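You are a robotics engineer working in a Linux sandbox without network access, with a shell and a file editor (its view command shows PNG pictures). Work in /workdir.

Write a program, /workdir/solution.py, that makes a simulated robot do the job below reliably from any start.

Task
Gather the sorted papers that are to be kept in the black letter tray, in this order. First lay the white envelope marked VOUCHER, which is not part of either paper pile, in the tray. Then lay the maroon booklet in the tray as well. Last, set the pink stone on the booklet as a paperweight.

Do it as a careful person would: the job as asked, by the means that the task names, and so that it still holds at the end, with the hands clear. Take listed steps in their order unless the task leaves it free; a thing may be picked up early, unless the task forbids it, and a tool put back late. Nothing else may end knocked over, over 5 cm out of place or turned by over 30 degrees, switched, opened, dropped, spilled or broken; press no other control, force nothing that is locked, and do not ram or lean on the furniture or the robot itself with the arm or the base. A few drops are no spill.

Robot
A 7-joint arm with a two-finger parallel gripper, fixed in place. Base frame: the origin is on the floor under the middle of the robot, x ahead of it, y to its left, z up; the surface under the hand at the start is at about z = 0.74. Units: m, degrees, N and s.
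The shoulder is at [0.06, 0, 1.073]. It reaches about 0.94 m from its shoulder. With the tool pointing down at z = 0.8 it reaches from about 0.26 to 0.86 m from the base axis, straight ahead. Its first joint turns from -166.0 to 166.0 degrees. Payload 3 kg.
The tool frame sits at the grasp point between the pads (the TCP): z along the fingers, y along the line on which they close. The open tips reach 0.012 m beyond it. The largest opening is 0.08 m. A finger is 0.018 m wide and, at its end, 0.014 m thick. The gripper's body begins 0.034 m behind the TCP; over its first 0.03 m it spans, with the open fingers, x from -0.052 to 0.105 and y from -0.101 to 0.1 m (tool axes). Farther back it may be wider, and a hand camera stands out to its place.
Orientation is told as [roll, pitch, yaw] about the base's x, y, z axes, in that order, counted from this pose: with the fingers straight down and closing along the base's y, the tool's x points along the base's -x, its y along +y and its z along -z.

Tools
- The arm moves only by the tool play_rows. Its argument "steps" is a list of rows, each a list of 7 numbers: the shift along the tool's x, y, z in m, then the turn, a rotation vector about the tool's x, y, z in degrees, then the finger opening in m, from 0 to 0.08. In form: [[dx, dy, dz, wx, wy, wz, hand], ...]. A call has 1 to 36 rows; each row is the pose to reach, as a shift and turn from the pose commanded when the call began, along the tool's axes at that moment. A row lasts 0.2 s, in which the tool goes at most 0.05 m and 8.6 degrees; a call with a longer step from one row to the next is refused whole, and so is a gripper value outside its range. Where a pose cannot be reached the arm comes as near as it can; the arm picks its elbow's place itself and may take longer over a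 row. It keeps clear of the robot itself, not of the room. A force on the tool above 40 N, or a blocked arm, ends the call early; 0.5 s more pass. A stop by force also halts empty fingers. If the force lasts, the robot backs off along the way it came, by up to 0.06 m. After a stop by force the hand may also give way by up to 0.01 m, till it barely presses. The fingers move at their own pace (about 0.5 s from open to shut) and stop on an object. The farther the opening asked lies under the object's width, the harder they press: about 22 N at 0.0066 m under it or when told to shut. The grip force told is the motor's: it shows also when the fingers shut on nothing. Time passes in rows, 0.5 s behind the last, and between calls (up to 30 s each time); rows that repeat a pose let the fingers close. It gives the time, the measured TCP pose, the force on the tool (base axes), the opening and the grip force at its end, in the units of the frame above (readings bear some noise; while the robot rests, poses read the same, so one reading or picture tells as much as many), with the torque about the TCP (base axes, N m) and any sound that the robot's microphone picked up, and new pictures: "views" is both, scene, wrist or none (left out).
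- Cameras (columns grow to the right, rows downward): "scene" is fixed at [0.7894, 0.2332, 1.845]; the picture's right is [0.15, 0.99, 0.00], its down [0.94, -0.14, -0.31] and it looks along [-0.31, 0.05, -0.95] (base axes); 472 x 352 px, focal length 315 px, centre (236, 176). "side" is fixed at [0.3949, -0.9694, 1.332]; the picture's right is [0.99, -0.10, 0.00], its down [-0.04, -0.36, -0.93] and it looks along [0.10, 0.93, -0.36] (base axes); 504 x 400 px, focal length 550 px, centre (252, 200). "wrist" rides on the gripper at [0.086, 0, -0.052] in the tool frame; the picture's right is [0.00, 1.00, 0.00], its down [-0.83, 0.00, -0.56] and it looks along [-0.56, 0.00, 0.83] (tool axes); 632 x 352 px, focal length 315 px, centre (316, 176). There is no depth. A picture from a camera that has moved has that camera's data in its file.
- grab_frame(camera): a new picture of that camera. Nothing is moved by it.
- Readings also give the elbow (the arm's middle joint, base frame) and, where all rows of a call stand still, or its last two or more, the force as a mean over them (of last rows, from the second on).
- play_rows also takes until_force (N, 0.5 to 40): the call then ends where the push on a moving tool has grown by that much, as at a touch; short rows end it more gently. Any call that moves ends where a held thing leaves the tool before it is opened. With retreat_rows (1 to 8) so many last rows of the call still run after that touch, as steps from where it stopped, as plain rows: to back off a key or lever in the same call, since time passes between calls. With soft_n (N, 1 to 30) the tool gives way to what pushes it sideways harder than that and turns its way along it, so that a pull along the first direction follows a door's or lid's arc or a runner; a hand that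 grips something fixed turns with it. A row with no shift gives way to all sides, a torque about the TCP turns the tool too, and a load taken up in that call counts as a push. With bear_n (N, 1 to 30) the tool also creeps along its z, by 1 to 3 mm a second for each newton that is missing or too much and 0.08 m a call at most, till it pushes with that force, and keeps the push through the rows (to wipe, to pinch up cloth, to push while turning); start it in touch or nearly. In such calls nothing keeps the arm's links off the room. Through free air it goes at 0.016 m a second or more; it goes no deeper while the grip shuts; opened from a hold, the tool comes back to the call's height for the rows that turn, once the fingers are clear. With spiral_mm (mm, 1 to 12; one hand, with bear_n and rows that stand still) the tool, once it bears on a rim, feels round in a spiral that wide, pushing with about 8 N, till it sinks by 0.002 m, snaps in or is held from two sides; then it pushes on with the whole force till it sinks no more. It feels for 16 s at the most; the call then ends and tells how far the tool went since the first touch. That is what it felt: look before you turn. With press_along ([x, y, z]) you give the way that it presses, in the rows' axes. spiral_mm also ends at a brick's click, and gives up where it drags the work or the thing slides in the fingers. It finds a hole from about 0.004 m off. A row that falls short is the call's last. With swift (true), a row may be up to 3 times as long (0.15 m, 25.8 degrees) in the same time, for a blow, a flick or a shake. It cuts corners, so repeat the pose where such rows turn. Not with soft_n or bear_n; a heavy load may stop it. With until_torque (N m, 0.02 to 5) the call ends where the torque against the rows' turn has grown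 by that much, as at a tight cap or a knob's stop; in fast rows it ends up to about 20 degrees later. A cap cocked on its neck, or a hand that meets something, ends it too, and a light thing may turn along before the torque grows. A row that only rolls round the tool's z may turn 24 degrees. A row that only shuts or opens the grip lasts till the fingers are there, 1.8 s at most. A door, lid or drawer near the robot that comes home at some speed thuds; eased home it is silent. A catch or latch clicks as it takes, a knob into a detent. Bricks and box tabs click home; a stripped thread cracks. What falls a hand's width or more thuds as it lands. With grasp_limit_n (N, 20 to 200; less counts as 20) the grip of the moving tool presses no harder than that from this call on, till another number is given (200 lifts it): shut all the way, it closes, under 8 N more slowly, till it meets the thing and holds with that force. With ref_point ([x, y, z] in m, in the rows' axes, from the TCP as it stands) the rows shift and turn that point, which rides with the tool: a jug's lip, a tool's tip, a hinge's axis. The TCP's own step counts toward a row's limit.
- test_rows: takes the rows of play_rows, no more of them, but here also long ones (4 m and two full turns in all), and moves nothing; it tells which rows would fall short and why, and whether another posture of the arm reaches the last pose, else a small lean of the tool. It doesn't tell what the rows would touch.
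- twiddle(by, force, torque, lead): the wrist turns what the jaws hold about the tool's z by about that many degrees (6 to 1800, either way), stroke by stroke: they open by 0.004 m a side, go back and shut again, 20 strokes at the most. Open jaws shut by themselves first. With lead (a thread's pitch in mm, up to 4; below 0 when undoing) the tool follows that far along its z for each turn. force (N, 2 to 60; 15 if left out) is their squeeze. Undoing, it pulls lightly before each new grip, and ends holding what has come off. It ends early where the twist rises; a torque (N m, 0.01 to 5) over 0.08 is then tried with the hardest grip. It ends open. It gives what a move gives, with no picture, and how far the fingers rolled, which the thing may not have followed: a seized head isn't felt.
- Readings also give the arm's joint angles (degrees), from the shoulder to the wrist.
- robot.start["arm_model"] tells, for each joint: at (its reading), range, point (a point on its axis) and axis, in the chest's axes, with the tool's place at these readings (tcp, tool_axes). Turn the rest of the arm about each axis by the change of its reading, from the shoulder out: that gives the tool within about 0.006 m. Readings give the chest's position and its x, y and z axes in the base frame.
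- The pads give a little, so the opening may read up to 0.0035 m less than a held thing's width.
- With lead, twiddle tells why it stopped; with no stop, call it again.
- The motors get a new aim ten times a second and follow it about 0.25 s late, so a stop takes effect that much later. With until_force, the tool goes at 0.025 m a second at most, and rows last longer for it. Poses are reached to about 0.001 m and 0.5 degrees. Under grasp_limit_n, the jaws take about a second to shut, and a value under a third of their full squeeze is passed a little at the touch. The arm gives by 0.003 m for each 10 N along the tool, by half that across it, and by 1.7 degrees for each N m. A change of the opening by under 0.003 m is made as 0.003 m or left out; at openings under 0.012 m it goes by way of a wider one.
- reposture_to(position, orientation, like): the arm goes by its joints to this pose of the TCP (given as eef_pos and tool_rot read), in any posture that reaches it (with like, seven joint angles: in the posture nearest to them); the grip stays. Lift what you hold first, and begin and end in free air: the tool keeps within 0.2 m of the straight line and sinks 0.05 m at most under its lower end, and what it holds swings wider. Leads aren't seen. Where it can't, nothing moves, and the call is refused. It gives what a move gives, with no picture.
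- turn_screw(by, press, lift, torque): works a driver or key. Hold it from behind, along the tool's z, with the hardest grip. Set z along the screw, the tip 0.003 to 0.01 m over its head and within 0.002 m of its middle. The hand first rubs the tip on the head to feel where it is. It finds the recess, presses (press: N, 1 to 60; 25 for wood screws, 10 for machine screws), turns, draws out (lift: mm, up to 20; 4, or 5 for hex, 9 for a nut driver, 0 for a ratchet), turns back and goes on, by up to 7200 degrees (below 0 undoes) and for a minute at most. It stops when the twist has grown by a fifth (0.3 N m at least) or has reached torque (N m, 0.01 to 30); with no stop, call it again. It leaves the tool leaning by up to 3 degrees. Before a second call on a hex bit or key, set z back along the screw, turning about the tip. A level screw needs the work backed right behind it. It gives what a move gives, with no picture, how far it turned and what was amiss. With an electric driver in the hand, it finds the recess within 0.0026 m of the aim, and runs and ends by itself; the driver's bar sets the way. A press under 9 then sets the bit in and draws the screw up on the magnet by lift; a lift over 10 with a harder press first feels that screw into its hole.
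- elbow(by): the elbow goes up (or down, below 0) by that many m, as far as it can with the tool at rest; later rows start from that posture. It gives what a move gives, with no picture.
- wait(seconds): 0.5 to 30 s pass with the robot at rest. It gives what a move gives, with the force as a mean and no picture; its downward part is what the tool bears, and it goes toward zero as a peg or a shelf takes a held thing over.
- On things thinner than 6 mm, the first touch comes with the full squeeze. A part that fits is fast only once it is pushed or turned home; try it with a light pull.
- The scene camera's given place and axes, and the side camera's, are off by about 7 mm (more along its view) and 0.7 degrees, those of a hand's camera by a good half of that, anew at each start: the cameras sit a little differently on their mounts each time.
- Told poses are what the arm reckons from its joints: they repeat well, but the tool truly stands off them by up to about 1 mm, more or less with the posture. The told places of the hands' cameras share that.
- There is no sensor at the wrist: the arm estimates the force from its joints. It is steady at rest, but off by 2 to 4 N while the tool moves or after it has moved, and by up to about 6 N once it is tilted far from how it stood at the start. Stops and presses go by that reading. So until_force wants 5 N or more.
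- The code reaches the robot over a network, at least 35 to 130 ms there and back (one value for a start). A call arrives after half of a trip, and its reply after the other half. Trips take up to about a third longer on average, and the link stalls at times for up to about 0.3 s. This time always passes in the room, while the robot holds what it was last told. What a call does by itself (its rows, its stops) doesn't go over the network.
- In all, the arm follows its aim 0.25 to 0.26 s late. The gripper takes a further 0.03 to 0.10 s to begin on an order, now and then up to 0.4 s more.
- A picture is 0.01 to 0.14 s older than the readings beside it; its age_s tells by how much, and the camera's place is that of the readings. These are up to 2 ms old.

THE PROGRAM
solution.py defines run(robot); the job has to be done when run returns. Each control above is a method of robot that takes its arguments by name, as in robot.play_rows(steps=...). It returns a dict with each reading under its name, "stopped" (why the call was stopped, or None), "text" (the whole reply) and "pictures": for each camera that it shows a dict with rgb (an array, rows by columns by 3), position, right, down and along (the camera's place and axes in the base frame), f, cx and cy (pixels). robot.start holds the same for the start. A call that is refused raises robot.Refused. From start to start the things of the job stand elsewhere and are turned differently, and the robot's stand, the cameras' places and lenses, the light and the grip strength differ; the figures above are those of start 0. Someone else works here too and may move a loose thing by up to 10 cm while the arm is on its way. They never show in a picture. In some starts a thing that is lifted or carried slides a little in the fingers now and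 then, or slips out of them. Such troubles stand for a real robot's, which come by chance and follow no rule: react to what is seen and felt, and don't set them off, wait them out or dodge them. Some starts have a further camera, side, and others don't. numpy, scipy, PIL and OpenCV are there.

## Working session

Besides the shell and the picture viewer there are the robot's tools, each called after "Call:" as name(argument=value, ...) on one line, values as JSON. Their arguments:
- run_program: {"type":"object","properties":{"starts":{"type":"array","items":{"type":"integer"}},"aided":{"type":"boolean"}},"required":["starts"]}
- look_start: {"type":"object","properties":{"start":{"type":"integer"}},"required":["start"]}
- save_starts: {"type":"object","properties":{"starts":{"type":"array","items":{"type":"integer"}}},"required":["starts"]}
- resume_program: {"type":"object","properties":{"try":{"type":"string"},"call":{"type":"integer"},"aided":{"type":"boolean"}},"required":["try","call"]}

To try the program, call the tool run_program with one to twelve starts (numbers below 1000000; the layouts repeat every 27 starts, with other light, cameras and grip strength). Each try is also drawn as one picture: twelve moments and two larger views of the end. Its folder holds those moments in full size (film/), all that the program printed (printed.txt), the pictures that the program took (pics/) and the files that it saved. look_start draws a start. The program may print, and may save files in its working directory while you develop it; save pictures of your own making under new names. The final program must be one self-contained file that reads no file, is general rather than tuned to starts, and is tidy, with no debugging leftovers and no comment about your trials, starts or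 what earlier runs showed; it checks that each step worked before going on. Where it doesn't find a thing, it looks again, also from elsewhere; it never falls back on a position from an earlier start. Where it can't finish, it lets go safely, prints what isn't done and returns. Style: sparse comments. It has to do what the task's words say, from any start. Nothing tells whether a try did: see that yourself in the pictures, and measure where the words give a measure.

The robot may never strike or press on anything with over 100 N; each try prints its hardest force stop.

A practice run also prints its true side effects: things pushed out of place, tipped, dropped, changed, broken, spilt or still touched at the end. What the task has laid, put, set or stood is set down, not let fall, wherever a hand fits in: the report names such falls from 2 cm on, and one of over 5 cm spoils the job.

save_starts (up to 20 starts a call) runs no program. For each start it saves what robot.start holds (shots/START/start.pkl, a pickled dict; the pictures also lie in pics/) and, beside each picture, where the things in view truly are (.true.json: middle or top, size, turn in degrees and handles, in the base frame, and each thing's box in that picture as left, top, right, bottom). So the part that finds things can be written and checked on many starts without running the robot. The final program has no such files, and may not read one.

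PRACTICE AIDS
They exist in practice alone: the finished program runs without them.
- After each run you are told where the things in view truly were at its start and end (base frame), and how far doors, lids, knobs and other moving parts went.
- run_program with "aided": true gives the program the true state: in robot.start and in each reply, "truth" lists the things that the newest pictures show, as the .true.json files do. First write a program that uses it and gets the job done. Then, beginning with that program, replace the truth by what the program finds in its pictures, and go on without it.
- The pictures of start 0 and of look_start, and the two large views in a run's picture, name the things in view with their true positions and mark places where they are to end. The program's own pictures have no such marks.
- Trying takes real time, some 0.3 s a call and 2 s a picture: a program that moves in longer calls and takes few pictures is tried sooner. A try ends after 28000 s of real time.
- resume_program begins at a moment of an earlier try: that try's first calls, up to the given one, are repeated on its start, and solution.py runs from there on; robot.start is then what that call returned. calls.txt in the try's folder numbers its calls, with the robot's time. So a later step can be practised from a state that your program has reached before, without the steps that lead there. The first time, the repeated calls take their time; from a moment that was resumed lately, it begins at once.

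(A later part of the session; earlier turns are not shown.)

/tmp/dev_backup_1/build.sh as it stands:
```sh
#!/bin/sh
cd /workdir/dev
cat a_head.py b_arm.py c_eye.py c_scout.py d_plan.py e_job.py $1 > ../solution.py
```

```bash
cd /workdir; cat dev/build.sh; wc -l dev/[a-f]_*.py; cat dev/e_job.py
```

```text
#!/bin/sh
cd /workdir/dev
cat a_head.py b_arm.py c_eye.py c_scout.py d_plan.py d_stone.py e_job.py $1 > ../solution.py
  123 dev/a_head.py
  139 dev/b_arm.py
  265 dev/c_eye.py
  186 dev/c_scout.py
   54 dev/c_stub.py
  112 dev/d_plan.py
   74 dev/d_stone.py
  240 dev/e_job.py
   92 dev/f_trace.py
 1285 total


class Job:
    def __init__(self, robot):
        self.arm = Arm(robot)
        self.scout = Scout(robot, self.arm)
        self.todo = ['the envelope is not in the tray', 'the booklet is not in the tray',
                     'the stone is not on the booklet']

    def do(self):
        self.scout.survey()
        for paper in (ENVELOPE, BOOKLET):
            self.file(paper)
            self.todo.pop(0)
        self.weigh_down()
        self.todo.pop(0)
        self.arm.move(self.arm.raised(HIGH_Z))

    def file(self, paper):
        scout, desk = self.scout, self.scout.desk
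        other = BOOKLET if paper is ENVELOPE else ENVELOPE
        for attempt in range(1, 41):
            if attempt % 6 == 0:
                scout.find_tray()
                if paper is ENVELOPE:
                    scout.find(other)
            spot = scout.find(paper)
            if scout.in_tray(outline(paper, *spot)):
                return
            if self.graspable(paper, spot):
                depth = self.take(paper, spot)
                if depth:
                    self.deliver(paper, depth)
                continue
            planner = Planner(self.arm, desk, scout.tray)
            others = [outline(other, *scout.spots[other])] if paper is ENVELOPE else []
            route = planner.route(paper, spot, others)
            if route:
                place, turn, goal = route
                if place is not None:
                    self.stroke(planner, paper, place)
                elif turn:
                    self.stroke(planner, paper, spot.centre, turn)
                else:
                    short = 0.008 if norm(goal - spot.centre) > 0.04 else 0.0
                    self.stroke(planner, paper, goal + short * desk.axes[1])
                continue
            place = planner.parking(paper, spot, other, scout.find(other)) if others else None
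            if place is None:
                raise GiveUp(f'there is no free way to slide the {paper.name} to the edge')
            self.stroke(planner, other, place)
            scout.find(other)
        raise GiveUp(f'the {paper.name} could not be moved')

    def stroke(self, planner, paper, goal, turn=0.0):
        """Presses the fingertips on a paper and drags it to the goal, or turns it in place."""
        arm, scout = self.arm, self.scout
        spot = scout.spots[paper]
        twist = np.clip(turn * (1.65 if paper is ENVELOPE else 1.07), -60, 60)
        press = planner.press(paper, spot, goal, bool(turn), twist)
        if press is None:
            raise GiveUp(f'the {paper.name} is out of reach')
        if not arm.travel(pose(press.at, HOVER_Z, press.yaw, pitch=press.pitch), press.grip):
            return
        if not scout.still_there(paper):
            return
        top = DESK_Z + paper.thick + TIP
        arm.move(arm.raised(top + 0.014))
        arm.feel(arm.raised(top - 0.008), 0.005, 0.012)
        bear = dict(bear_n=14 if turn else 10, press_along=(axes_of(arm.pose).T @ [0, 0, -1]).tolist())
        arm.play([arm.pose] * 4, **bear)
        start = arm.pose
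        if turn:
            # A paper only turns with the fingers while it also slides.
            rows = 6 * int(np.ceil(abs(twist) / 11))
            yaws = start[5] + twist * np.arange(1, rows + 1) / rows
            sway = WIGGLE * np.sin(np.arange(1, rows + 1) * np.pi / 3)
            arm.play([pose(start[:2] + s * unit(yaw), start[2], yaw) for s, yaw in zip(sway, yaws)], **bear)
        else:
            arm.move(start + np.r_[goal - spot.centre, 0, 0, 0, 0], step=0.012, **bear)
        scout.spots[paper] = Spot(spot.centre + arm.pose[:2] - start[:2], spot.angle)
        arm.move(arm.raised(start[2] + 0.01), arm.raised(HOVER_Z))

    def overhang(self, paper, spot):
        return paper.width / 2 - self.scout.desk.uv(spot.centre)[1]

    def graspable(self, paper, spot):
        desk = self.scout.desk
        return (abs(wrap(spot.angle - desk.yaw, 180)) < SQUARE
                and self.overhang(paper, spot) > paper.overhang - 0.005
                and 0.35 < desk.uv(spot.centre)[0] < desk.end - 0.09)

    def take(self, paper, spot):
        """Pinches the overhanging side with a level hand and lifts. Gives the grip's depth, or None."""
        arm, scout = self.arm, self.scout
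        yaw = scout.desk.yaw + wrap(spot.angle - scout.desk.yaw, 180)
        inward = unit(yaw + 90)
        depth = min(self.overhang(paper, spot) - TIP - 0.007, 0.018)
        at = spot.centre - (paper.width / 2 - depth) * inward
        before = at - 0.06 * inward
        z = DESK_Z + paper.thick / 2 + 0.0005
        if not arm.move(pose(before, z + 0.16, yaw, 45), grip=0.04) or not scout.still_there(paper):
            return None
        if not arm.move(pose(before, z + 0.06, yaw, 90), pose(before, z, yaw, 90)):
            return None
        arm.feel(pose(at, z, yaw, 90), 0.01, 0.003, 8)
        depth -= (at - arm.pose[:2]) @ inward
        arm.play([arm.pose] * 2, grip=0.0)
        if not arm.holding:
            arm.play([arm.pose] * 2, grip=0.04)
            arm.move(pose(before, z, yaw, 90), pose(before, z + 0.16, yaw, 45), step=0.02)
            return None
        arm.move(pose(at, z + 0.02, yaw, 90), pose(at + 0.02 * inward, z + 0.09, yaw, 45),
                 pose(at + 0.13 * inward, z + 0.10, yaw, 45), step=0.02, spin=5)
        scout.spots[paper] = Spot(arm.pose[:2], spot.angle)
        return depth if arm.holding else None

    def deliver(self, paper, depth):
        """Lays the held paper in the tray, or back on the desk if something is in the way."""
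        arm, scout = self.arm, self.scout
        home, home_yaw = arm.pose[:2] - 0.06 * unit(arm.pose[5] + 90), arm.pose[5]
        arm.move(arm.raised(LOOK_Z), step=0.03)
        tray = scout.find_tray()
        yaw = scout.desk.yaw + 135 + wrap(tray.angle - 90 - scout.desk.yaw - 135, 180)
        floor = DESK_Z + TRAY_FLOOR + (ENVELOPE.thick if paper is BOOKLET else 0)
        if not self.lay(paper, depth, tray.centre - 0.005 * unit(yaw + 90), yaw, floor) and arm.holding:
            self.lay(paper, depth, home, home_yaw, DESK_Z)
        if arm.holding:
            raise GiveUp(f'the {paper.name} could not be laid down')

    def lay(self, paper, depth, near_edge, yaw, floor):
        """Stands the far edge on the floor and lets the near edge down on the lower finger."""
        arm, spots = self.arm, self.scout.spots
        ahead, lean = unit(yaw + 90), np.sqrt(0.5)
        reach = paper.width - depth
        at = near_edge + (paper.width - reach * lean) * ahead
        z = floor + 0.002 + reach * lean
        arrived = (arm.move(arm.raised(max(arm.pose[2], LOOK_Z)), pose(at, LOOK_Z, yaw, 45), pose(at, CARRY_Z, yaw, 45), step=0.03, spin=6)
                   and arm.holding and arm.feel(pose(at, z, yaw, 45), 0.01, 0.015))
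        spots[paper] = Spot(arm.pose[:2], arm.pose[5])
        if not arrived:
            return False
        for grip in (0.02, 0.05, OPEN):
            arm.play([arm.pose] * 2, grip=grip)
        at = near_edge + ((OPEN / 2 - TIP) * lean + 0.004) * ahead
        z = floor + 0.007 + (TIP + OPEN / 2 + 0.014) * lean
        arm.feel(pose(at, z, yaw, 45), 0.005, 0.004, 8)
        at = at - 0.016 * ahead
        arm.feel(pose(at, z, yaw, 45), 0.004, 0.004, 8)
        arm.move(pose(at, CARRY_Z, yaw, 45))
        spots[paper] = Spot(near_edge + paper.width / 2 * ahead, yaw)
        return True

    def weigh_down(self):
        """Sets the stone on the booklet. If it has fallen over, it is first stood up on the bare desk."""
        scout, placed = self.scout, False
        for attempt in range(16):
            stone = scout.find_stone()
            hides_edge = -0.03 <= self.off_booklet(stone) < 0.05
            booklet = scout.spots[BOOKLET] if hides_edge else scout.find(BOOKLET)
            if not scout.in_tray(outline(BOOKLET, *booklet)):
                raise GiveUp('the booklet has left the tray')
            ready = tilt(stone.axes) < 1 or attempt > 11
            if placed and ready and self.off_booklet(stone) < -0.03:
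                return
            if ready:
                target = lift(booklet.centre, DESK_Z + TRAY_FLOOR + ENVELOPE.thick + BOOKLET.thick)
            else:
                target = lift(Planner(self.arm, scout.desk, scout.tray).bare_place(), DESK_Z)
            placed = self.move_stone(stone, target) and ready
            scout.find_tray()
        raise GiveUp('the stone could not be set on the booklet')

    def off_booklet(self, stone):
        return beyond(stone.centre[:2], self.scout.spots[BOOKLET], BOOKLET.length, BOOKLET.width)

    def move_stone(self, stone, target):
        arm, scout = self.arm, self.scout
        planner = StonePlanner(arm, scout.tray)
        plan = planner.plan(stone, target)
        if plan is None:
            self.drag_stone(stone, planner.way_out(stone))
            return False
        pick, put = plan
        if not arm.travel(arm.backed(0.08, pick), OPEN) or not scout.stone_still_there():
            return False
        arm.move(arm.backed(0.05, pick), step=0.02)
        if not arm.feel(pick, 0.005, 0.008):
            arm.move(arm.backed(0.08, pick), step=0.02)
            if scout.stone_still_there():
                self.drag_stone(stone, unit(heading(target - stone.centre)))
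            return False
        if arm.stopped:
            arm.move(arm.backed(0.001))
        arm.play([arm.pose] * 2, grip=0.0)
        placed = arm.width > 0.04 and self.carry_stone(put)
        if not placed and arm.width > 0.04:
            self.carry_stone(pick)
        scout.stone = Stone(arm.pose[:3], stone.axes)
        arm.play([arm.pose] * 3, grip=OPEN)
        arm.move(arm.backed(0.07), step=0.015)
        return placed

    def carry_stone(self, goal):
        """Brings the held stone down by touch at a pose. False if it was lost or something is in the way."""
        arm = self.arm
        z = max(arm.pose[2], goal[2]) + 0.025
        if norm(goal[:2] - arm.pose[:2]) > 0.05:
            z = max(z, DESK_Z + TRAY_HEIGHT + 0.055)
        return (arm.move(arm.raised(z), step=0.015)
                and arm.move(np.r_[goal[:2], z, goal[3:]], step=0.025, spin=6)
                and arm.feel(goal - [0, 0, 0.01, 0, 0, 0], 0.008, 0.03) and arm.width > 0.04)

    def drag_stone(self, stone, way):
        """Draws a stone that lies too close to something into the open, with the fingertips on its top."""
        arm = self.arm
        xy = stone.centre[:2]
        top = stone.centre[2] + (STONE_SHAPE @ stone.axes[2]).max() + TIP
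        yaw = arm.bearing(xy) + 45 + wrap(heading(way) - arm.bearing(xy) - 45, 180)
        if arm.travel(pose(xy, top + 0.03, yaw), 0.0):
            arm.feel(arm.raised(top - 0.02), 0.005, 0.025)
            arm.play([arm.pose] * 4, bear_n=8)
            arm.move(arm.pose + np.r_[0.03 * way, 0, 0, 0, 0], step=0.005, bear_n=8)
            arm.move(arm.raised(top + 0.03), step=0.015)

    def let_go(self):
        arm = self.arm
        if arm.holding:
            arm.move(arm.raised(DESK_Z + 0.02), step=0.01, until_force=6)
        arm.play([arm.pose] * 3, grip=OPEN)
        arm.move(arm.raised(max(arm.pose[2], LOOK_Z)), step=0.02)


def run(robot):
    job = Job(robot)
    try:
        job.do()
    except (GiveUp, robot.Refused) as reason:
        job.let_go()
        print(f'Not done ({reason}):', '; '.join(job.todo))
```

View /workdir/runs/029_start79/film.png

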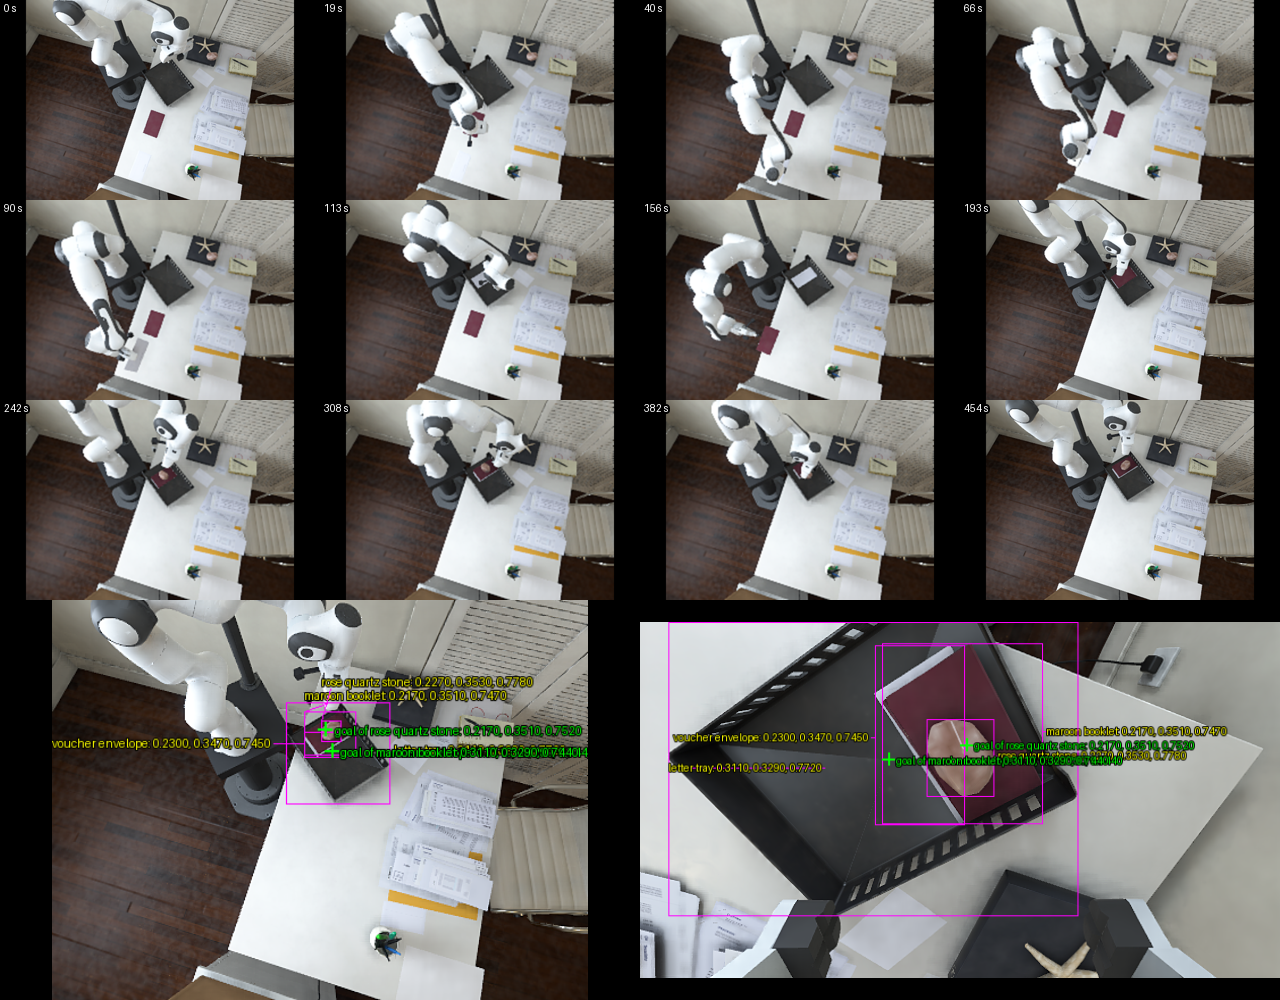

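```bash
cd /workdir; cat dev/a_head.py dev/b_arm.py dev/c_eye.py
```

```text
"""Lay the voucher envelope and the maroon booklet in the letter tray, then the stone on top.

Both papers are wider than the jaws, so each is slid part way over the desk's front edge,
taken by its faces with a level hand, and let down into the tray along the lower finger.
"""
from collections import namedtuple

import cv2
import numpy as np
from scipy import ndimage, optimize, special
from scipy.spatial.transform import Rotation

Paper = namedtuple('Paper', 'name length width thick overhang')
Spot = namedtuple('Spot', 'centre angle')
Stone = namedtuple('Stone', 'centre axes')
Press = namedtuple('Press', 'at yaw pitch grip')
Sighting = namedtuple('Sighting', 'spot sure support pixels')

ENVELOPE = Paper('envelope', 0.190, 0.098, 0.002, 0.034)
BOOKLET = Paper('booklet', 0.180, 0.108, 0.004, 0.037)
TRAY_LENGTH, TRAY_WIDTH, TRAY_HEIGHT, TRAY_FLOOR = 0.345, 0.255, 0.065, 0.004
# The stone's corners about its centre of mass, as it stands on its flat base.
STONE_SHAPE = np.array([
    [31, -3, -25], [-37, 6, -25], [13, -22, -25], [-32, -17, -25], [-20, 28, -25], [11, 22, -25], [37, 6, -15],
    [-46, -6, -6], [-32, -26, -4], [34, 18, -2], [40, -7, 0], [11, 32, 2], [25, -28, 2], [-20, 31, 2], [-4, -33, 5],
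    [-42, 16, 6], [-7, -17, 23], [36, -2, 25], [21, 22, 25], [24, -23, 27], [30, -17, 30], [-13, 10, 31]]) / 1000
STONE_AREA = 0.0044
DESK_LENGTH, DESK_DEPTH, DESK_Z = 1.22, 0.8, 0.74
HOVER_Z = DESK_Z + 0.14
LOOK_Z = DESK_Z + 0.21
HIGH_Z = DESK_Z + 0.31
CLUTTER = 0.39
CAMERA = np.array([0.086, 0.0, -0.052])
CARRY_Z = DESK_Z + TRAY_HEIGHT + 0.095
HELD = 0.0005
TIP, PALM = 0.012, -0.034
OPEN = 0.08
SQUARE = 8.0
WIGGLE = 0.015
DOWN = np.diag([-1.0, 1.0, -1.0])


class GiveUp(Exception):
    pass


def unit(deg):
    a = np.radians(deg)
    return np.stack([np.cos(a), np.sin(a)], -1)


def heading(v):
    return np.degrees(np.arctan2(v[1], v[0]))


def wrap(deg, period=360.0):
    return (deg + period / 2) % period - period / 2


def norm(v):
    return np.linalg.norm(v, axis=-1)


def lift(xy, z):
    xy = np.asarray(xy, float)
    return np.concatenate([xy, np.broadcast_to(z, xy.shape[:-1])[..., None]], -1)


def pose(xy, z, yaw, roll=0.0, pitch=0.0):
    return np.array([xy[0], xy[1], z, roll, pitch, yaw], float)


def axes_of(p):
    return Rotation.from_euler('xyz', p[..., 3:], degrees=True).as_matrix() @ DOWN


def tilt(axes):
    return np.degrees(np.arccos(np.clip(axes[..., 2, 2], -1, 1)))


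def foot(stone):
    return stone.centre[2] + (STONE_SHAPE @ stone.axes[2]).min()


def corners(centre, angle, length, width):
    signs = np.array([[1, 1], [-1, 1], [-1, -1], [1, -1]]) / 2
    along, across = unit(angle)[..., None, :], unit(angle + 90)[..., None, :]
    return np.asarray(centre)[..., None, :] + signs[:, :1] * length * along + signs[:, 1:] * width * across


def outline(paper, centre, angle):
    return corners(centre, angle, paper.length, paper.width)


def gap(a, b):
    """Separation of rectangles given by their corners; below zero they overlap."""
    a, b = np.broadcast_arrays(a, b)
    sides = np.concatenate([np.diff(a[..., :3, :], axis=-2), np.diff(b[..., :3, :], axis=-2)], -2)
    sides = np.swapaxes(sides / norm(sides)[..., None], -1, -2)
    pa, pb = a @ sides, b @ sides
    return np.maximum(pa.min(-2) - pb.max(-2), pb.min(-2) - pa.max(-2)).max(-1)


class Desk:
    """Coordinates on the desk: u runs along the front edge to the right, v inward from it."""

    def __init__(self, yaw, origin, end):
        self.yaw, self.origin, self.end = yaw, np.asarray(origin), end
        self.axes = unit(np.array([yaw, yaw + 90]))

    def at(self, uv):
        return self.origin + np.asarray(uv) @ self.axes

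    def uv(self, xy):
        return (np.asarray(xy) - self.origin) @ self.axes.T

    def inset(self, xy):
        uv = self.uv(xy)
        return np.minimum(uv[..., 1], self.end - uv[..., 0])

    def in_front(self, xy):
        """True on the desk's front strip, short of the piles and the box."""
        return self.inset(xy) > -0.01 and self.uv(xy)[1] < CLUTTER


class Arm:
    """Moves between poses [x, y, z, roll, pitch, yaw] in straight lines."""

    # The camera, the gripper's sides and the wrist, in tool axes, each with the room that it needs.
    BULGES = np.array([[0.105, 0, -0.06, 0], [0, 0.101, -0.06, 0], [0, -0.101, -0.06, 0], [0, 0, -0.22, 0.06]])

    def __init__(self, robot):
        self.robot = robot
        model = robot.start['arm_model']
        shoulder = np.array(robot.start['chest position']) + model['point'][0]
        self.shoulder, self.shoulder_z = shoulder[:2], shoulder[2]
        self.grip, self.desk = OPEN, None
        self.pose = np.r_[robot.start['eef_pos'], robot.start['tool_rot']]
        self.read(robot.start, self.pose)

    def read(self, reply, aim):
        told = np.array(reply['tool_rot'], float)
        told = aim[3:] + wrap(told - aim[3:])
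        reset = reply['stopped'] and 'measured one' in reply['stopped']
        self.pose = np.r_[reply['eef_pos'], told if reset or np.abs(told - aim[3:]).max() > 1.5 else aim[3:]]
        self.width = reply['gripper_width']
        self.force = np.array(reply['contact_force'])
        self.stopped = reply['stopped']
        self.joints = np.array(reply['joint angles'])

    @property
    def holding(self):
        return self.grip == 0 and self.width > HELD

    def play(self, poses, grip=None, **options):
        """Runs through the poses; false if it was stopped or fell short."""
        self.grip = self.grip if grip is None else grip
        parts = np.array_split(np.array(poses), -(-len(poses) // 36))
        for part in parts:
            axes = axes_of(self.pose)
            steps = [[*((p[:3] - self.pose[:3]) @ axes),
                      *Rotation.from_matrix(axes.T @ axes_of(p)).as_rotvec(degrees=True), self.grip] for p in part]
            self.read(self.robot.play_rows(steps=np.round(steps, 5).tolist(), **options), part[-1])
            if self.stopped or norm(self.pose[:3] - part[-1][:3]) > 0.015:
                return False
        return True

    def wall_room(self, p):
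        """How far the hand stays from the desk's left end, where the wall is."""
        if self.desk is None:
            return np.inf
        u = self.desk.uv((p[:3] + self.BULGES[:, :3] @ axes_of(p).T)[:, :2])[:, 0]
        return (u - self.BULGES[:, 3]).min() - self.desk.end + DESK_LENGTH

    def off_wall(self, p):
        room = self.wall_room(p)
        return p if room >= 0 else p - np.r_[room * self.desk.axes[0], 0, 0, 0, 0]

    def line(self, start, goal, step, spin):
        change = goal - start
        count = int(np.ceil(max(norm(change[:3]) / step, np.abs(change[3:]).sum() / spin, 1)))
        return [start + change * k / count for k in range(1, count + 1)]

    def move(self, *goals, grip=None, step=0.04, spin=7.0, **options):
        poses = [self.pose]
        for goal in goals:
            for p in self.line(poses[-1], goal, step, spin):
                poses += self.line(poses[-1], self.off_wall(p), 0.045, 8.0)
        poses = np.array(poses[1:])
        turned = np.cumsum(np.abs(np.diff(poses[:, 3:], axis=0, prepend=self.pose[None, 3:])).sum(1))
        return all(self.play(poses[turned // 160 == k], grip, **options) for k in np.unique(turned // 160))

    def feel(self, goal, step, slack, force=6):
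        """Goes on until a touch; true if that is near the goal. An early one is felt again, as the force may err."""
        width = self.width
        for _ in range(3):
            before = self.pose
            self.move(goal, step=step, until_force=force)
            near = norm(self.pose[:3] - goal[:3]) < slack
            if near or norm(self.pose[:3] - before[:3]) < 0.004 or self.width < width - 0.01:
                break
        return near

    def straighten(self, limit):
        """Brings the elbow back on top if it has swung aside. Only for use in free air."""
        if abs(self.joints[2]) < limit:
            return
        bearing, here = self.bearing(self.pose[:2]), self.pose
        like = [bearing, self.joints[1] * np.cos(np.radians(self.joints[2])), 0, self.joints[3], 0,
                self.joints[5], bearing - here[5]]
        try:
            reply = self.robot.reposture_to(position=here[:3].tolist(), orientation=wrap(here[3:]).tolist(),
                                            like=[float(a) for a in like])
        except self.robot.Refused:
            return
        self.read(reply, here)

    def travel(self, goal, grip=None):
        """Goes to a pose by a way well above the things on the desk."""
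        if self.pose[2] < HOVER_Z - 0.02:
            self.move(self.raised(HOVER_Z))
        self.straighten(25)
        for _ in range(2):
            arrived = self.move(np.r_[goal[:2], max(goal[2], HOVER_Z), goal[3:]], grip=grip)
            self.straighten(40 if arrived else 0)
            if arrived:
                return goal[2] >= HOVER_Z or self.move(goal)
        return False

    def raised(self, z):
        return np.r_[self.pose[:2], z, self.pose[3:]]

    def backed(self, distance, p=None):
        p = self.pose if p is None else p
        return np.r_[p[:3] - distance * axes_of(p)[:, 2], p[3:]]

    def bearing(self, xy):
        return heading((np.asarray(xy) - self.shoulder).T)

    def yaw_room(self, xy, yaw):
        """Degrees left to the wrist's stops."""
        twist = yaw - self.bearing(xy)
        return np.minimum(twist + 105, 195 - twist)

    def wrist(self, p):
        """Where the wrist is, from the shoulder."""
        axis = axes_of(p)[:, 2]
        back = p[:3] - 0.207 * axis - lift(self.shoulder, self.shoulder_z)
        outward = lift(unit(heading(back)), 0.0)
        outward -= axis * (outward @ axis)
        return back - 0.088 * outward / norm(outward)

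    def bend(self, p):
        """The sixth joint's angle with the elbow on top."""
        wrist, axis = self.wrist(p), axes_of(p)[:, 2]
        forearm = np.arccos(min((norm(wrist) + 0.0475 / norm(wrist)) / 0.786, 1)) - np.arcsin(wrist[2] / norm(wrist))
        return np.degrees(np.arctan2(-axis[2], axis[:2] @ unit(heading(wrist))) - forearm) - 12

    def reaches(self, p):
        wrist = self.wrist(p)
        return (norm(wrist) < 0.692 and norm(wrist[:2]) > 0.17 and self.bend(p) > -27
                and self.yaw_room(p[:2], p[5]) > 0 and self.wall_room(p) > 0)


def ramp(value, low, high):
    return np.clip((value - low) / (high - low), 0, 1)


def local(points, spot):
    return (points - spot.centre) @ unit(np.array([0, 90]) + spot.angle).T


def beyond(points, spot, length, width):
    """How far points lie outside a rectangle."""
    return (np.abs(local(points, spot)) - [length / 2, width / 2]).max(-1)


class View:
    """A picture with its camera. Colours are measured against the desk's tint."""

    def __init__(self, picture, opening=None):
        self.told_axes = np.array([picture[k] for k in ('right', 'down', 'along')], float)
        self.told_position = np.array(picture['position'], float)
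        self.f, self.middle = picture['f'], np.array([picture['cx'], picture['cy']]) - 0.5
        self.rgb = cv2.GaussianBlur(picture['rgb'].astype(np.float32), (0, 0), 0.9)
        self.pixels = np.stack(np.meshgrid(*map(np.arange, self.rgb.shape[1::-1])), -1)
        self.clear = np.ones(self.rgb.shape[:2], bool)
        if opening is not None:
            x, y = np.moveaxis((self.pixels - self.middle) / self.f, -1, 0)
            inner = opening / 0.2 - 0.11
            self.clear = (y < 0.25) | (np.abs(x) < inner) | (np.abs(x) > inner + 0.3 + 1.3 * (y - 0.25))
        self.blown = (self.rgb.min(2) > 244) & (self.rgb.max(2) > 252)
        grey = self.rgb.mean(2)
        self.light = grey / np.percentile(grey[self.clear], 92)
        self.seat(np.zeros(6))

    def seat(self, mount):
        """Corrects the told camera by a shift and a turn in its own axes."""
        self.position = self.told_position + mount[:3] @ self.told_axes
        self.axes = Rotation.from_rotvec(mount[3:]).as_matrix() @ self.told_axes

    def balance(self, tint):
        red, green, blue = np.moveaxis(np.log(self.rgb / tint + 4), -1, 0)
        self.red, self.blue = red - green, blue - green
        self.maroon = np.minimum(ramp(self.red, 0.2, 0.55), ramp(self.blue, -0.02, 0.14))
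        # Paper is bluer than the desk, and its blue is the first to clip.
        bluer = (self.blue - self.red / 2) / 0.07 + 0.8 * ramp(self.rgb[..., 2], 246, 255)
        self.white = np.clip(bluer, -0.4, 1.4) * ramp(self.light, 0.4, 0.6)
        self.black = (1 - ramp(self.light, 0.35, 0.55)) * (1 - self.maroon)

    def shows(self, paper):
        return self.white if paper is ENVELOPE else self.maroon

    def project(self, points):
        seen = (points - self.position) @ self.axes.T
        return self.middle + self.f * seen[..., :2] / np.maximum(seen[..., 2:], 1e-3)

    def rays(self, pixels):
        rays = lift((pixels - self.middle) / self.f, 1.0) @ self.axes
        return rays / norm(rays)[..., None]

    def ground(self, pixels, z):
        rays = self.rays(pixels)
        return self.position[:2] + rays[..., :2] * (z - self.position[2]) / np.minimum(rays[..., 2:], -1e-3)

    def sample(self, image, xy, z):
        """Values of an image at points on a level; NaN where they are out of sight."""
        at = np.moveaxis(self.project(lift(xy, z))[..., ::-1], -1, 0)
        return ndimage.map_coordinates(np.where(self.clear, image, np.nan), at, order=1, cval=np.nan)

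    def edges(self, image, xy, outward, z, reach):
        """Where an image drops most on short lines through the points, and by how much."""
        t = np.arange(-reach - 0.004, reach + 0.0041, 0.0005)
        lines = self.sample(image, xy[:, None] + t[:, None] * outward[..., None, :], z)
        drop = -ndimage.gaussian_filter1d(lines, 3, order=1, truncate=2.7)[:, 8:-8]
        best, rows = np.nan_to_num(drop, nan=-1).argmax(1) + 8, np.arange(len(xy))
        return xy + t[best, None] * outward, lines[rows, best - 8] - lines[rows, best + 8]


def guess_desk(views, shoulder):
    """The front edge, roughly: a long straight line with light behind it and the dark floor before it."""
    yaws, distances = np.arange(-180.0, 10, 2), np.arange(0.1, 0.45, 0.01)
    u, v = np.meshgrid(np.arange(-0.6, 0.8, 0.025), np.arange(0.0, 0.6, 0.01))
    score = np.zeros((len(yaws), len(distances)))
    for view in views:
        for i, yaw in enumerate(yaws):
            bright = view.sample(ramp(view.light, 0.3, 0.55), Desk(yaw, shoulder, 0).at(np.stack([u, v], -1)), DESK_Z)
            at = lambda step: bright[10 + step:10 + step + len(distances)]
            score[i] += np.nansum(at(1) * at(4) * at(9) * (1 - at(-1)) * (1 - at(-4)), 1) * 0.025
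    i, j = np.unravel_index(score.argmax(), score.shape)
    return Desk(yaws[i], shoulder + distances[j] * unit(yaws[i] + 90), 0.6) if score[i, j] > 0.25 else None


def measure_desk(view, desk, shoulder):
    """The front edge and the right end, from a picture taken over the desk along that edge."""
    for reach in (0.06, 0.015):
        us = np.arange(0.1, 0.62, 0.005)
        found, drop = view.edges(view.light, desk.at(np.c_[us, 0 * us]), -desk.axes[1], DESK_Z, reach)
        u, v = desk.uv(found[drop > 0.35]).T
        if len(u) < 25:
            return None
        pairs = np.argwhere(u[:, None] - u > 0.05).T
        slopes = (v[pairs[0]] - v[pairs[1]]) / (u[pairs[0]] - u[pairs[1]])
        near = np.abs(v - v[pairs[0], None] - slopes[:, None] * (u - u[pairs[0], None])) < 0.0012
        near = near[near.sum(1).argmax()]
        slope, offset = np.polyfit(u[near], v[near], 1)
        yaw = desk.yaw + np.degrees(np.arctan(slope))
        inward = unit(yaw + 90)
        desk = Desk(yaw, shoulder + inward * ((desk.at([0, offset]) - shoulder) @ inward), desk.end)
    us = np.arange(0.45, 1.0, 0.002)
    strip = desk.at(np.stack(np.meshgrid(us, np.arange(0.02, 0.36, 0.01)), -1))
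    profile = np.ma.median(np.ma.masked_invalid(view.sample(view.light, strip, DESK_Z)), 0).filled(0)
    ends = np.flatnonzero(profile[8:] < 0.8 * profile[:-8])
    if near.sum() < 20 or not len(ends):
        return None
    return Desk(desk.yaw, desk.origin, us[ends[0] + 7])


def desk_tint(view, desk):
    on_desk = desk.inset(view.ground(view.pixels, DESK_Z))
    colours = view.rgb[view.clear & (on_desk > 0.02) & (view.light > 0.6) & (view.rgb.max(2) < 252)]
    return np.median(colours / colours.mean(1, keepdims=True), 0)


def rectangles(view, image, desk, z, length, width, count):
    """The places on the desk where a rectangle stands out most from what lies round it."""
    cell = 0.005
    grid = desk.at(np.stack(np.meshgrid(np.arange(-0.7, desk.end + 0.1, cell), np.arange(-0.12, 0.55, cell)), -1))
    plan = np.nan_to_num(view.sample(image, grid, z)).astype(np.float32)
    span = np.arange(-int(0.75 * length / cell), int(0.75 * length / cell) + 1) * cell
    window = np.stack(np.meshgrid(span, span), -1)
    angles, scores = np.arange(0, 180, 5), []
    for angle in angles:
        out = beyond(window, Spot(0, angle), length, width)
        inside, ring = out < -0.002, (out > 0.003) & (out < 0.025)
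        scores.append(cv2.filter2D(plan, -1, inside / inside.sum() - ring / ring.sum(), borderType=cv2.BORDER_CONSTANT))
    score, angle = np.max(scores, 0), angles[np.argmax(scores, 0)] + desk.yaw
    for _ in range(count):
        peak = np.unravel_index(score.argmax(), score.shape)
        if score[peak] < 0.15:
            return
        yield Spot(grid[peak], angle[peak])
        score[norm(grid - grid[peak]) < width] = 0


def fit_paper(view, paper, spot, z):
    """Fits the paper's outline, give or take a little in scale, to the edges near a spot."""
    steps, scale = np.linspace(0.06, 0.94, 24)[:, None, None], 1.0

    def misfit(x, points):
        return beyond(points, Spot(x[:2], np.degrees(x[2])), paper.length * x[3], paper.width * x[3])

    for reach in (0.014, 0.007, 0.004):
        ends = corners(*spot, paper.length * scale, paper.width * scale)
        points = (ends + steps * (np.roll(ends, -1, 0) - ends)).reshape(-1, 2)
        outward = np.tile(unit(spot.angle + np.array([90, 180, 270, 0])), (24, 1))
        found, drop = view.edges(view.shows(paper), points, outward, z, reach)
        strong = drop > 0.22
        if strong.sum() < 12:
            return None
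        x = optimize.least_squares(lambda x: np.r_[misfit(x, found[strong]), 0.02 * (x[3] - 1)],
                                   [*spot.centre, np.radians(spot.angle), 1.0], loss='soft_l1', f_scale=0.001).x
        spot, scale = Spot(x[:2], np.degrees(x[2])), np.clip(x[3], 0.93, 1.07)
    good = strong & (np.abs(misfit(np.r_[x[:3], scale], found)) < 0.003)
    sides = good.reshape(24, 4).mean(0)
    sure = sides[1::2].min() > 0.25 and sides[::2].max() > 0.6 and sides.mean() > 0.58
    return Sighting(spot, sure, sides.mean(), view.project(lift(found[good], z)))


def fit_mount(pairs, paper, z):
    """The wrist camera's error on its mount, from views of one paper; None if they disagree."""
    def misfit(x):
        spot, out = Spot(x[6:8], np.degrees(x[8])), []
        for view, sighting in pairs:
            view.seat(x[:6])
            out.append(beyond(view.ground(sighting.pixels, z), spot, paper.length + x[9], paper.width + x[10]))
        return np.r_[np.concatenate(out), x[:3] * 0.6, x[3:6] * 0.5, x[9:] * 1.5]

    first = pairs[0][1].spot
    fit = optimize.least_squares(misfit, np.r_[np.zeros(6), first.centre, np.radians(first.angle), 0, 0])
    return fit.x[:6] if np.percentile(np.abs(fit.fun), 80) < 0.0018 and norm(fit.x[:3]) < 0.018 else None


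def tray_faces(spot):
    """The tray's floor and walls; the spot's angle points to the open front."""
    a, b, c, d = corners(*spot, TRAY_LENGTH, TRAY_WIDTH)
    wall = np.array([a + 0.12 * (d - a), a, b, c, d, d + 0.12 * (a - d)])
    low, high = lift(wall, DESK_Z), lift(wall, DESK_Z + TRAY_HEIGHT)
    return np.array([low[1:5]] + [[low[i], low[i + 1], high[i + 1], high[i]] for i in range(5)])


def fit_tray(view, desk, guesses):
    """Shifts the tray's silhouette onto the black in a picture. Gives the spot and how well it fits."""
    on_desk = desk.inset(view.ground(view.pixels, DESK_Z)) > 0
    weight = (view.clear * (view.black * (1 + on_desk) - 1) * (1 - view.maroon)).astype(np.float32)

    def cover(x):
        mask = np.zeros(weight.shape, np.uint8)
        for face in view.project(tray_faces(Spot(x[:2], 300 * x[2]))):
            cv2.fillConvexPoly(mask, np.clip(face * 16, -1e6, 1e6).astype(np.int32), 1, shift=4)
        return mask

    def descend(x, size):
        options = dict(initial_simplex=x + size * np.eye(4, 3), xatol=0.0004, fatol=50)
        return optimize.minimize(lambda x: -np.vdot(weight, cover(x)), x, method='Nelder-Mead', options=options)

    starts = [np.r_[spot.centre, spot.angle / 300] for spot in guesses]
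    best = min((descend(descend(x, 0.03).x, 0.008) for x in starts), key=lambda fit: fit.fun)
    inside = (cover(best.x) > 0) & view.clear
    return Spot(best.x[:2], 300 * best.x[2]), (view.black + view.maroon)[inside].sum() / max(inside.sum(), 1)


def see_stone(view, desk, z):
    """The corners of the stone's silhouette in pixels, or None. z is about its height."""
    u, v = np.moveaxis(desk.uv(view.ground(view.pixels, z)), -1, 0)
    on_desk = (desk.inset(view.ground(view.pixels, DESK_Z)) > 0) & (u > desk.end - DESK_LENGTH) & (v < DESK_DEPTH)
    blush, scale = view.red + view.blue, view.f / (view.position[2] - z)
    brush = cv2.getStructuringElement(cv2.MORPH_ELLIPSE, (2 * int(max(0.004 * scale, 1)) + 1,) * 2)

    def solid(mask):
        mask = ndimage.median_filter(mask & on_desk & view.clear, 3)
        mask |= ndimage.binary_fill_holes(mask) & (view.red < 0.3) & (view.light > 0.5)
        return cv2.morphologyEx(mask.astype(np.uint8), cv2.MORPH_OPEN, brush)

    pink = (view.red > 0.1) & (view.red < 0.5) & (blush > 0.03) & (view.light > 0.25)
    away = ndimage.distance_transform_edt(solid(pink) == 0) / scale
    near = (away > 0) & (away < 0.03)
    if near.any():
        # Faces that mirror the light keep only a faint blush.
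        pink |= near & (view.light > 0.85) & (view.red < 0.3) & (blush > np.median(blush[near]) + 0.035)
    best = 0, None
    for contour in cv2.findContours(solid(pink), cv2.RETR_EXTERNAL, cv2.CHAIN_APPROX_SIMPLE)[0]:
        hull = cv2.convexHull(contour)[:, 0]
        if len(hull) < 4 or cv2.contourArea(contour) < 0.6 * cv2.contourArea(hull):
            continue
        area = cv2.contourArea(view.ground(hull, z).astype(np.float32)) * -view.rays(hull.mean(0))[2]
        if 0.3 < area / STONE_AREA < 2.2 and area > best[0]:
            best = area, hull
    return best[1]


def tangents(view, hull):
    """Planes through the camera that touch a silhouette where it is not cut off, as normals and offsets."""
    ways = unit(np.arange(0, 360, 10))
    reach = (hull - view.middle) @ ways.T
    column, row = hull[reach.argmax(0)].T
    whole = ndimage.binary_erosion(view.clear, iterations=6)[row, column]
    normals = (lift(ways, -reach.max(0) / view.f) @ view.axes)[whole]
    normals /= norm(normals)[:, None]
    return np.c_[normals, normals @ view.position]


def fit_stone(planes):
    """The pose in which the stone's shape touches the planes best, and by how much it misses them."""
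    normals, offsets = planes[:, :3], planes[:, 3]
    random = np.random.default_rng(0)
    turns = Rotation.from_quat(random.normal(size=(6000, 4)))
    for spread in (0.15, 0.08, 0.04, 0.02, 0.01, 0):
        room = offsets - (normals @ turns.as_matrix() @ STONE_SHAPE.T).max(2)
        centres = room @ np.linalg.pinv(normals).T
        miss = np.abs(room - centres @ normals.T).mean(1)
        best = np.argsort(miss)[:40]
        turns = Rotation.from_rotvec(random.normal(0, spread, (800, 3))) * turns[np.tile(best, 20)]
    axes = turns[0].as_matrix()
    if tilt(axes) < 15:
        axes = Rotation.from_euler('z', heading(axes[:, 0]), degrees=True).as_matrix()
    return Stone(centres[best[0]], axes), miss[best[0]]
```

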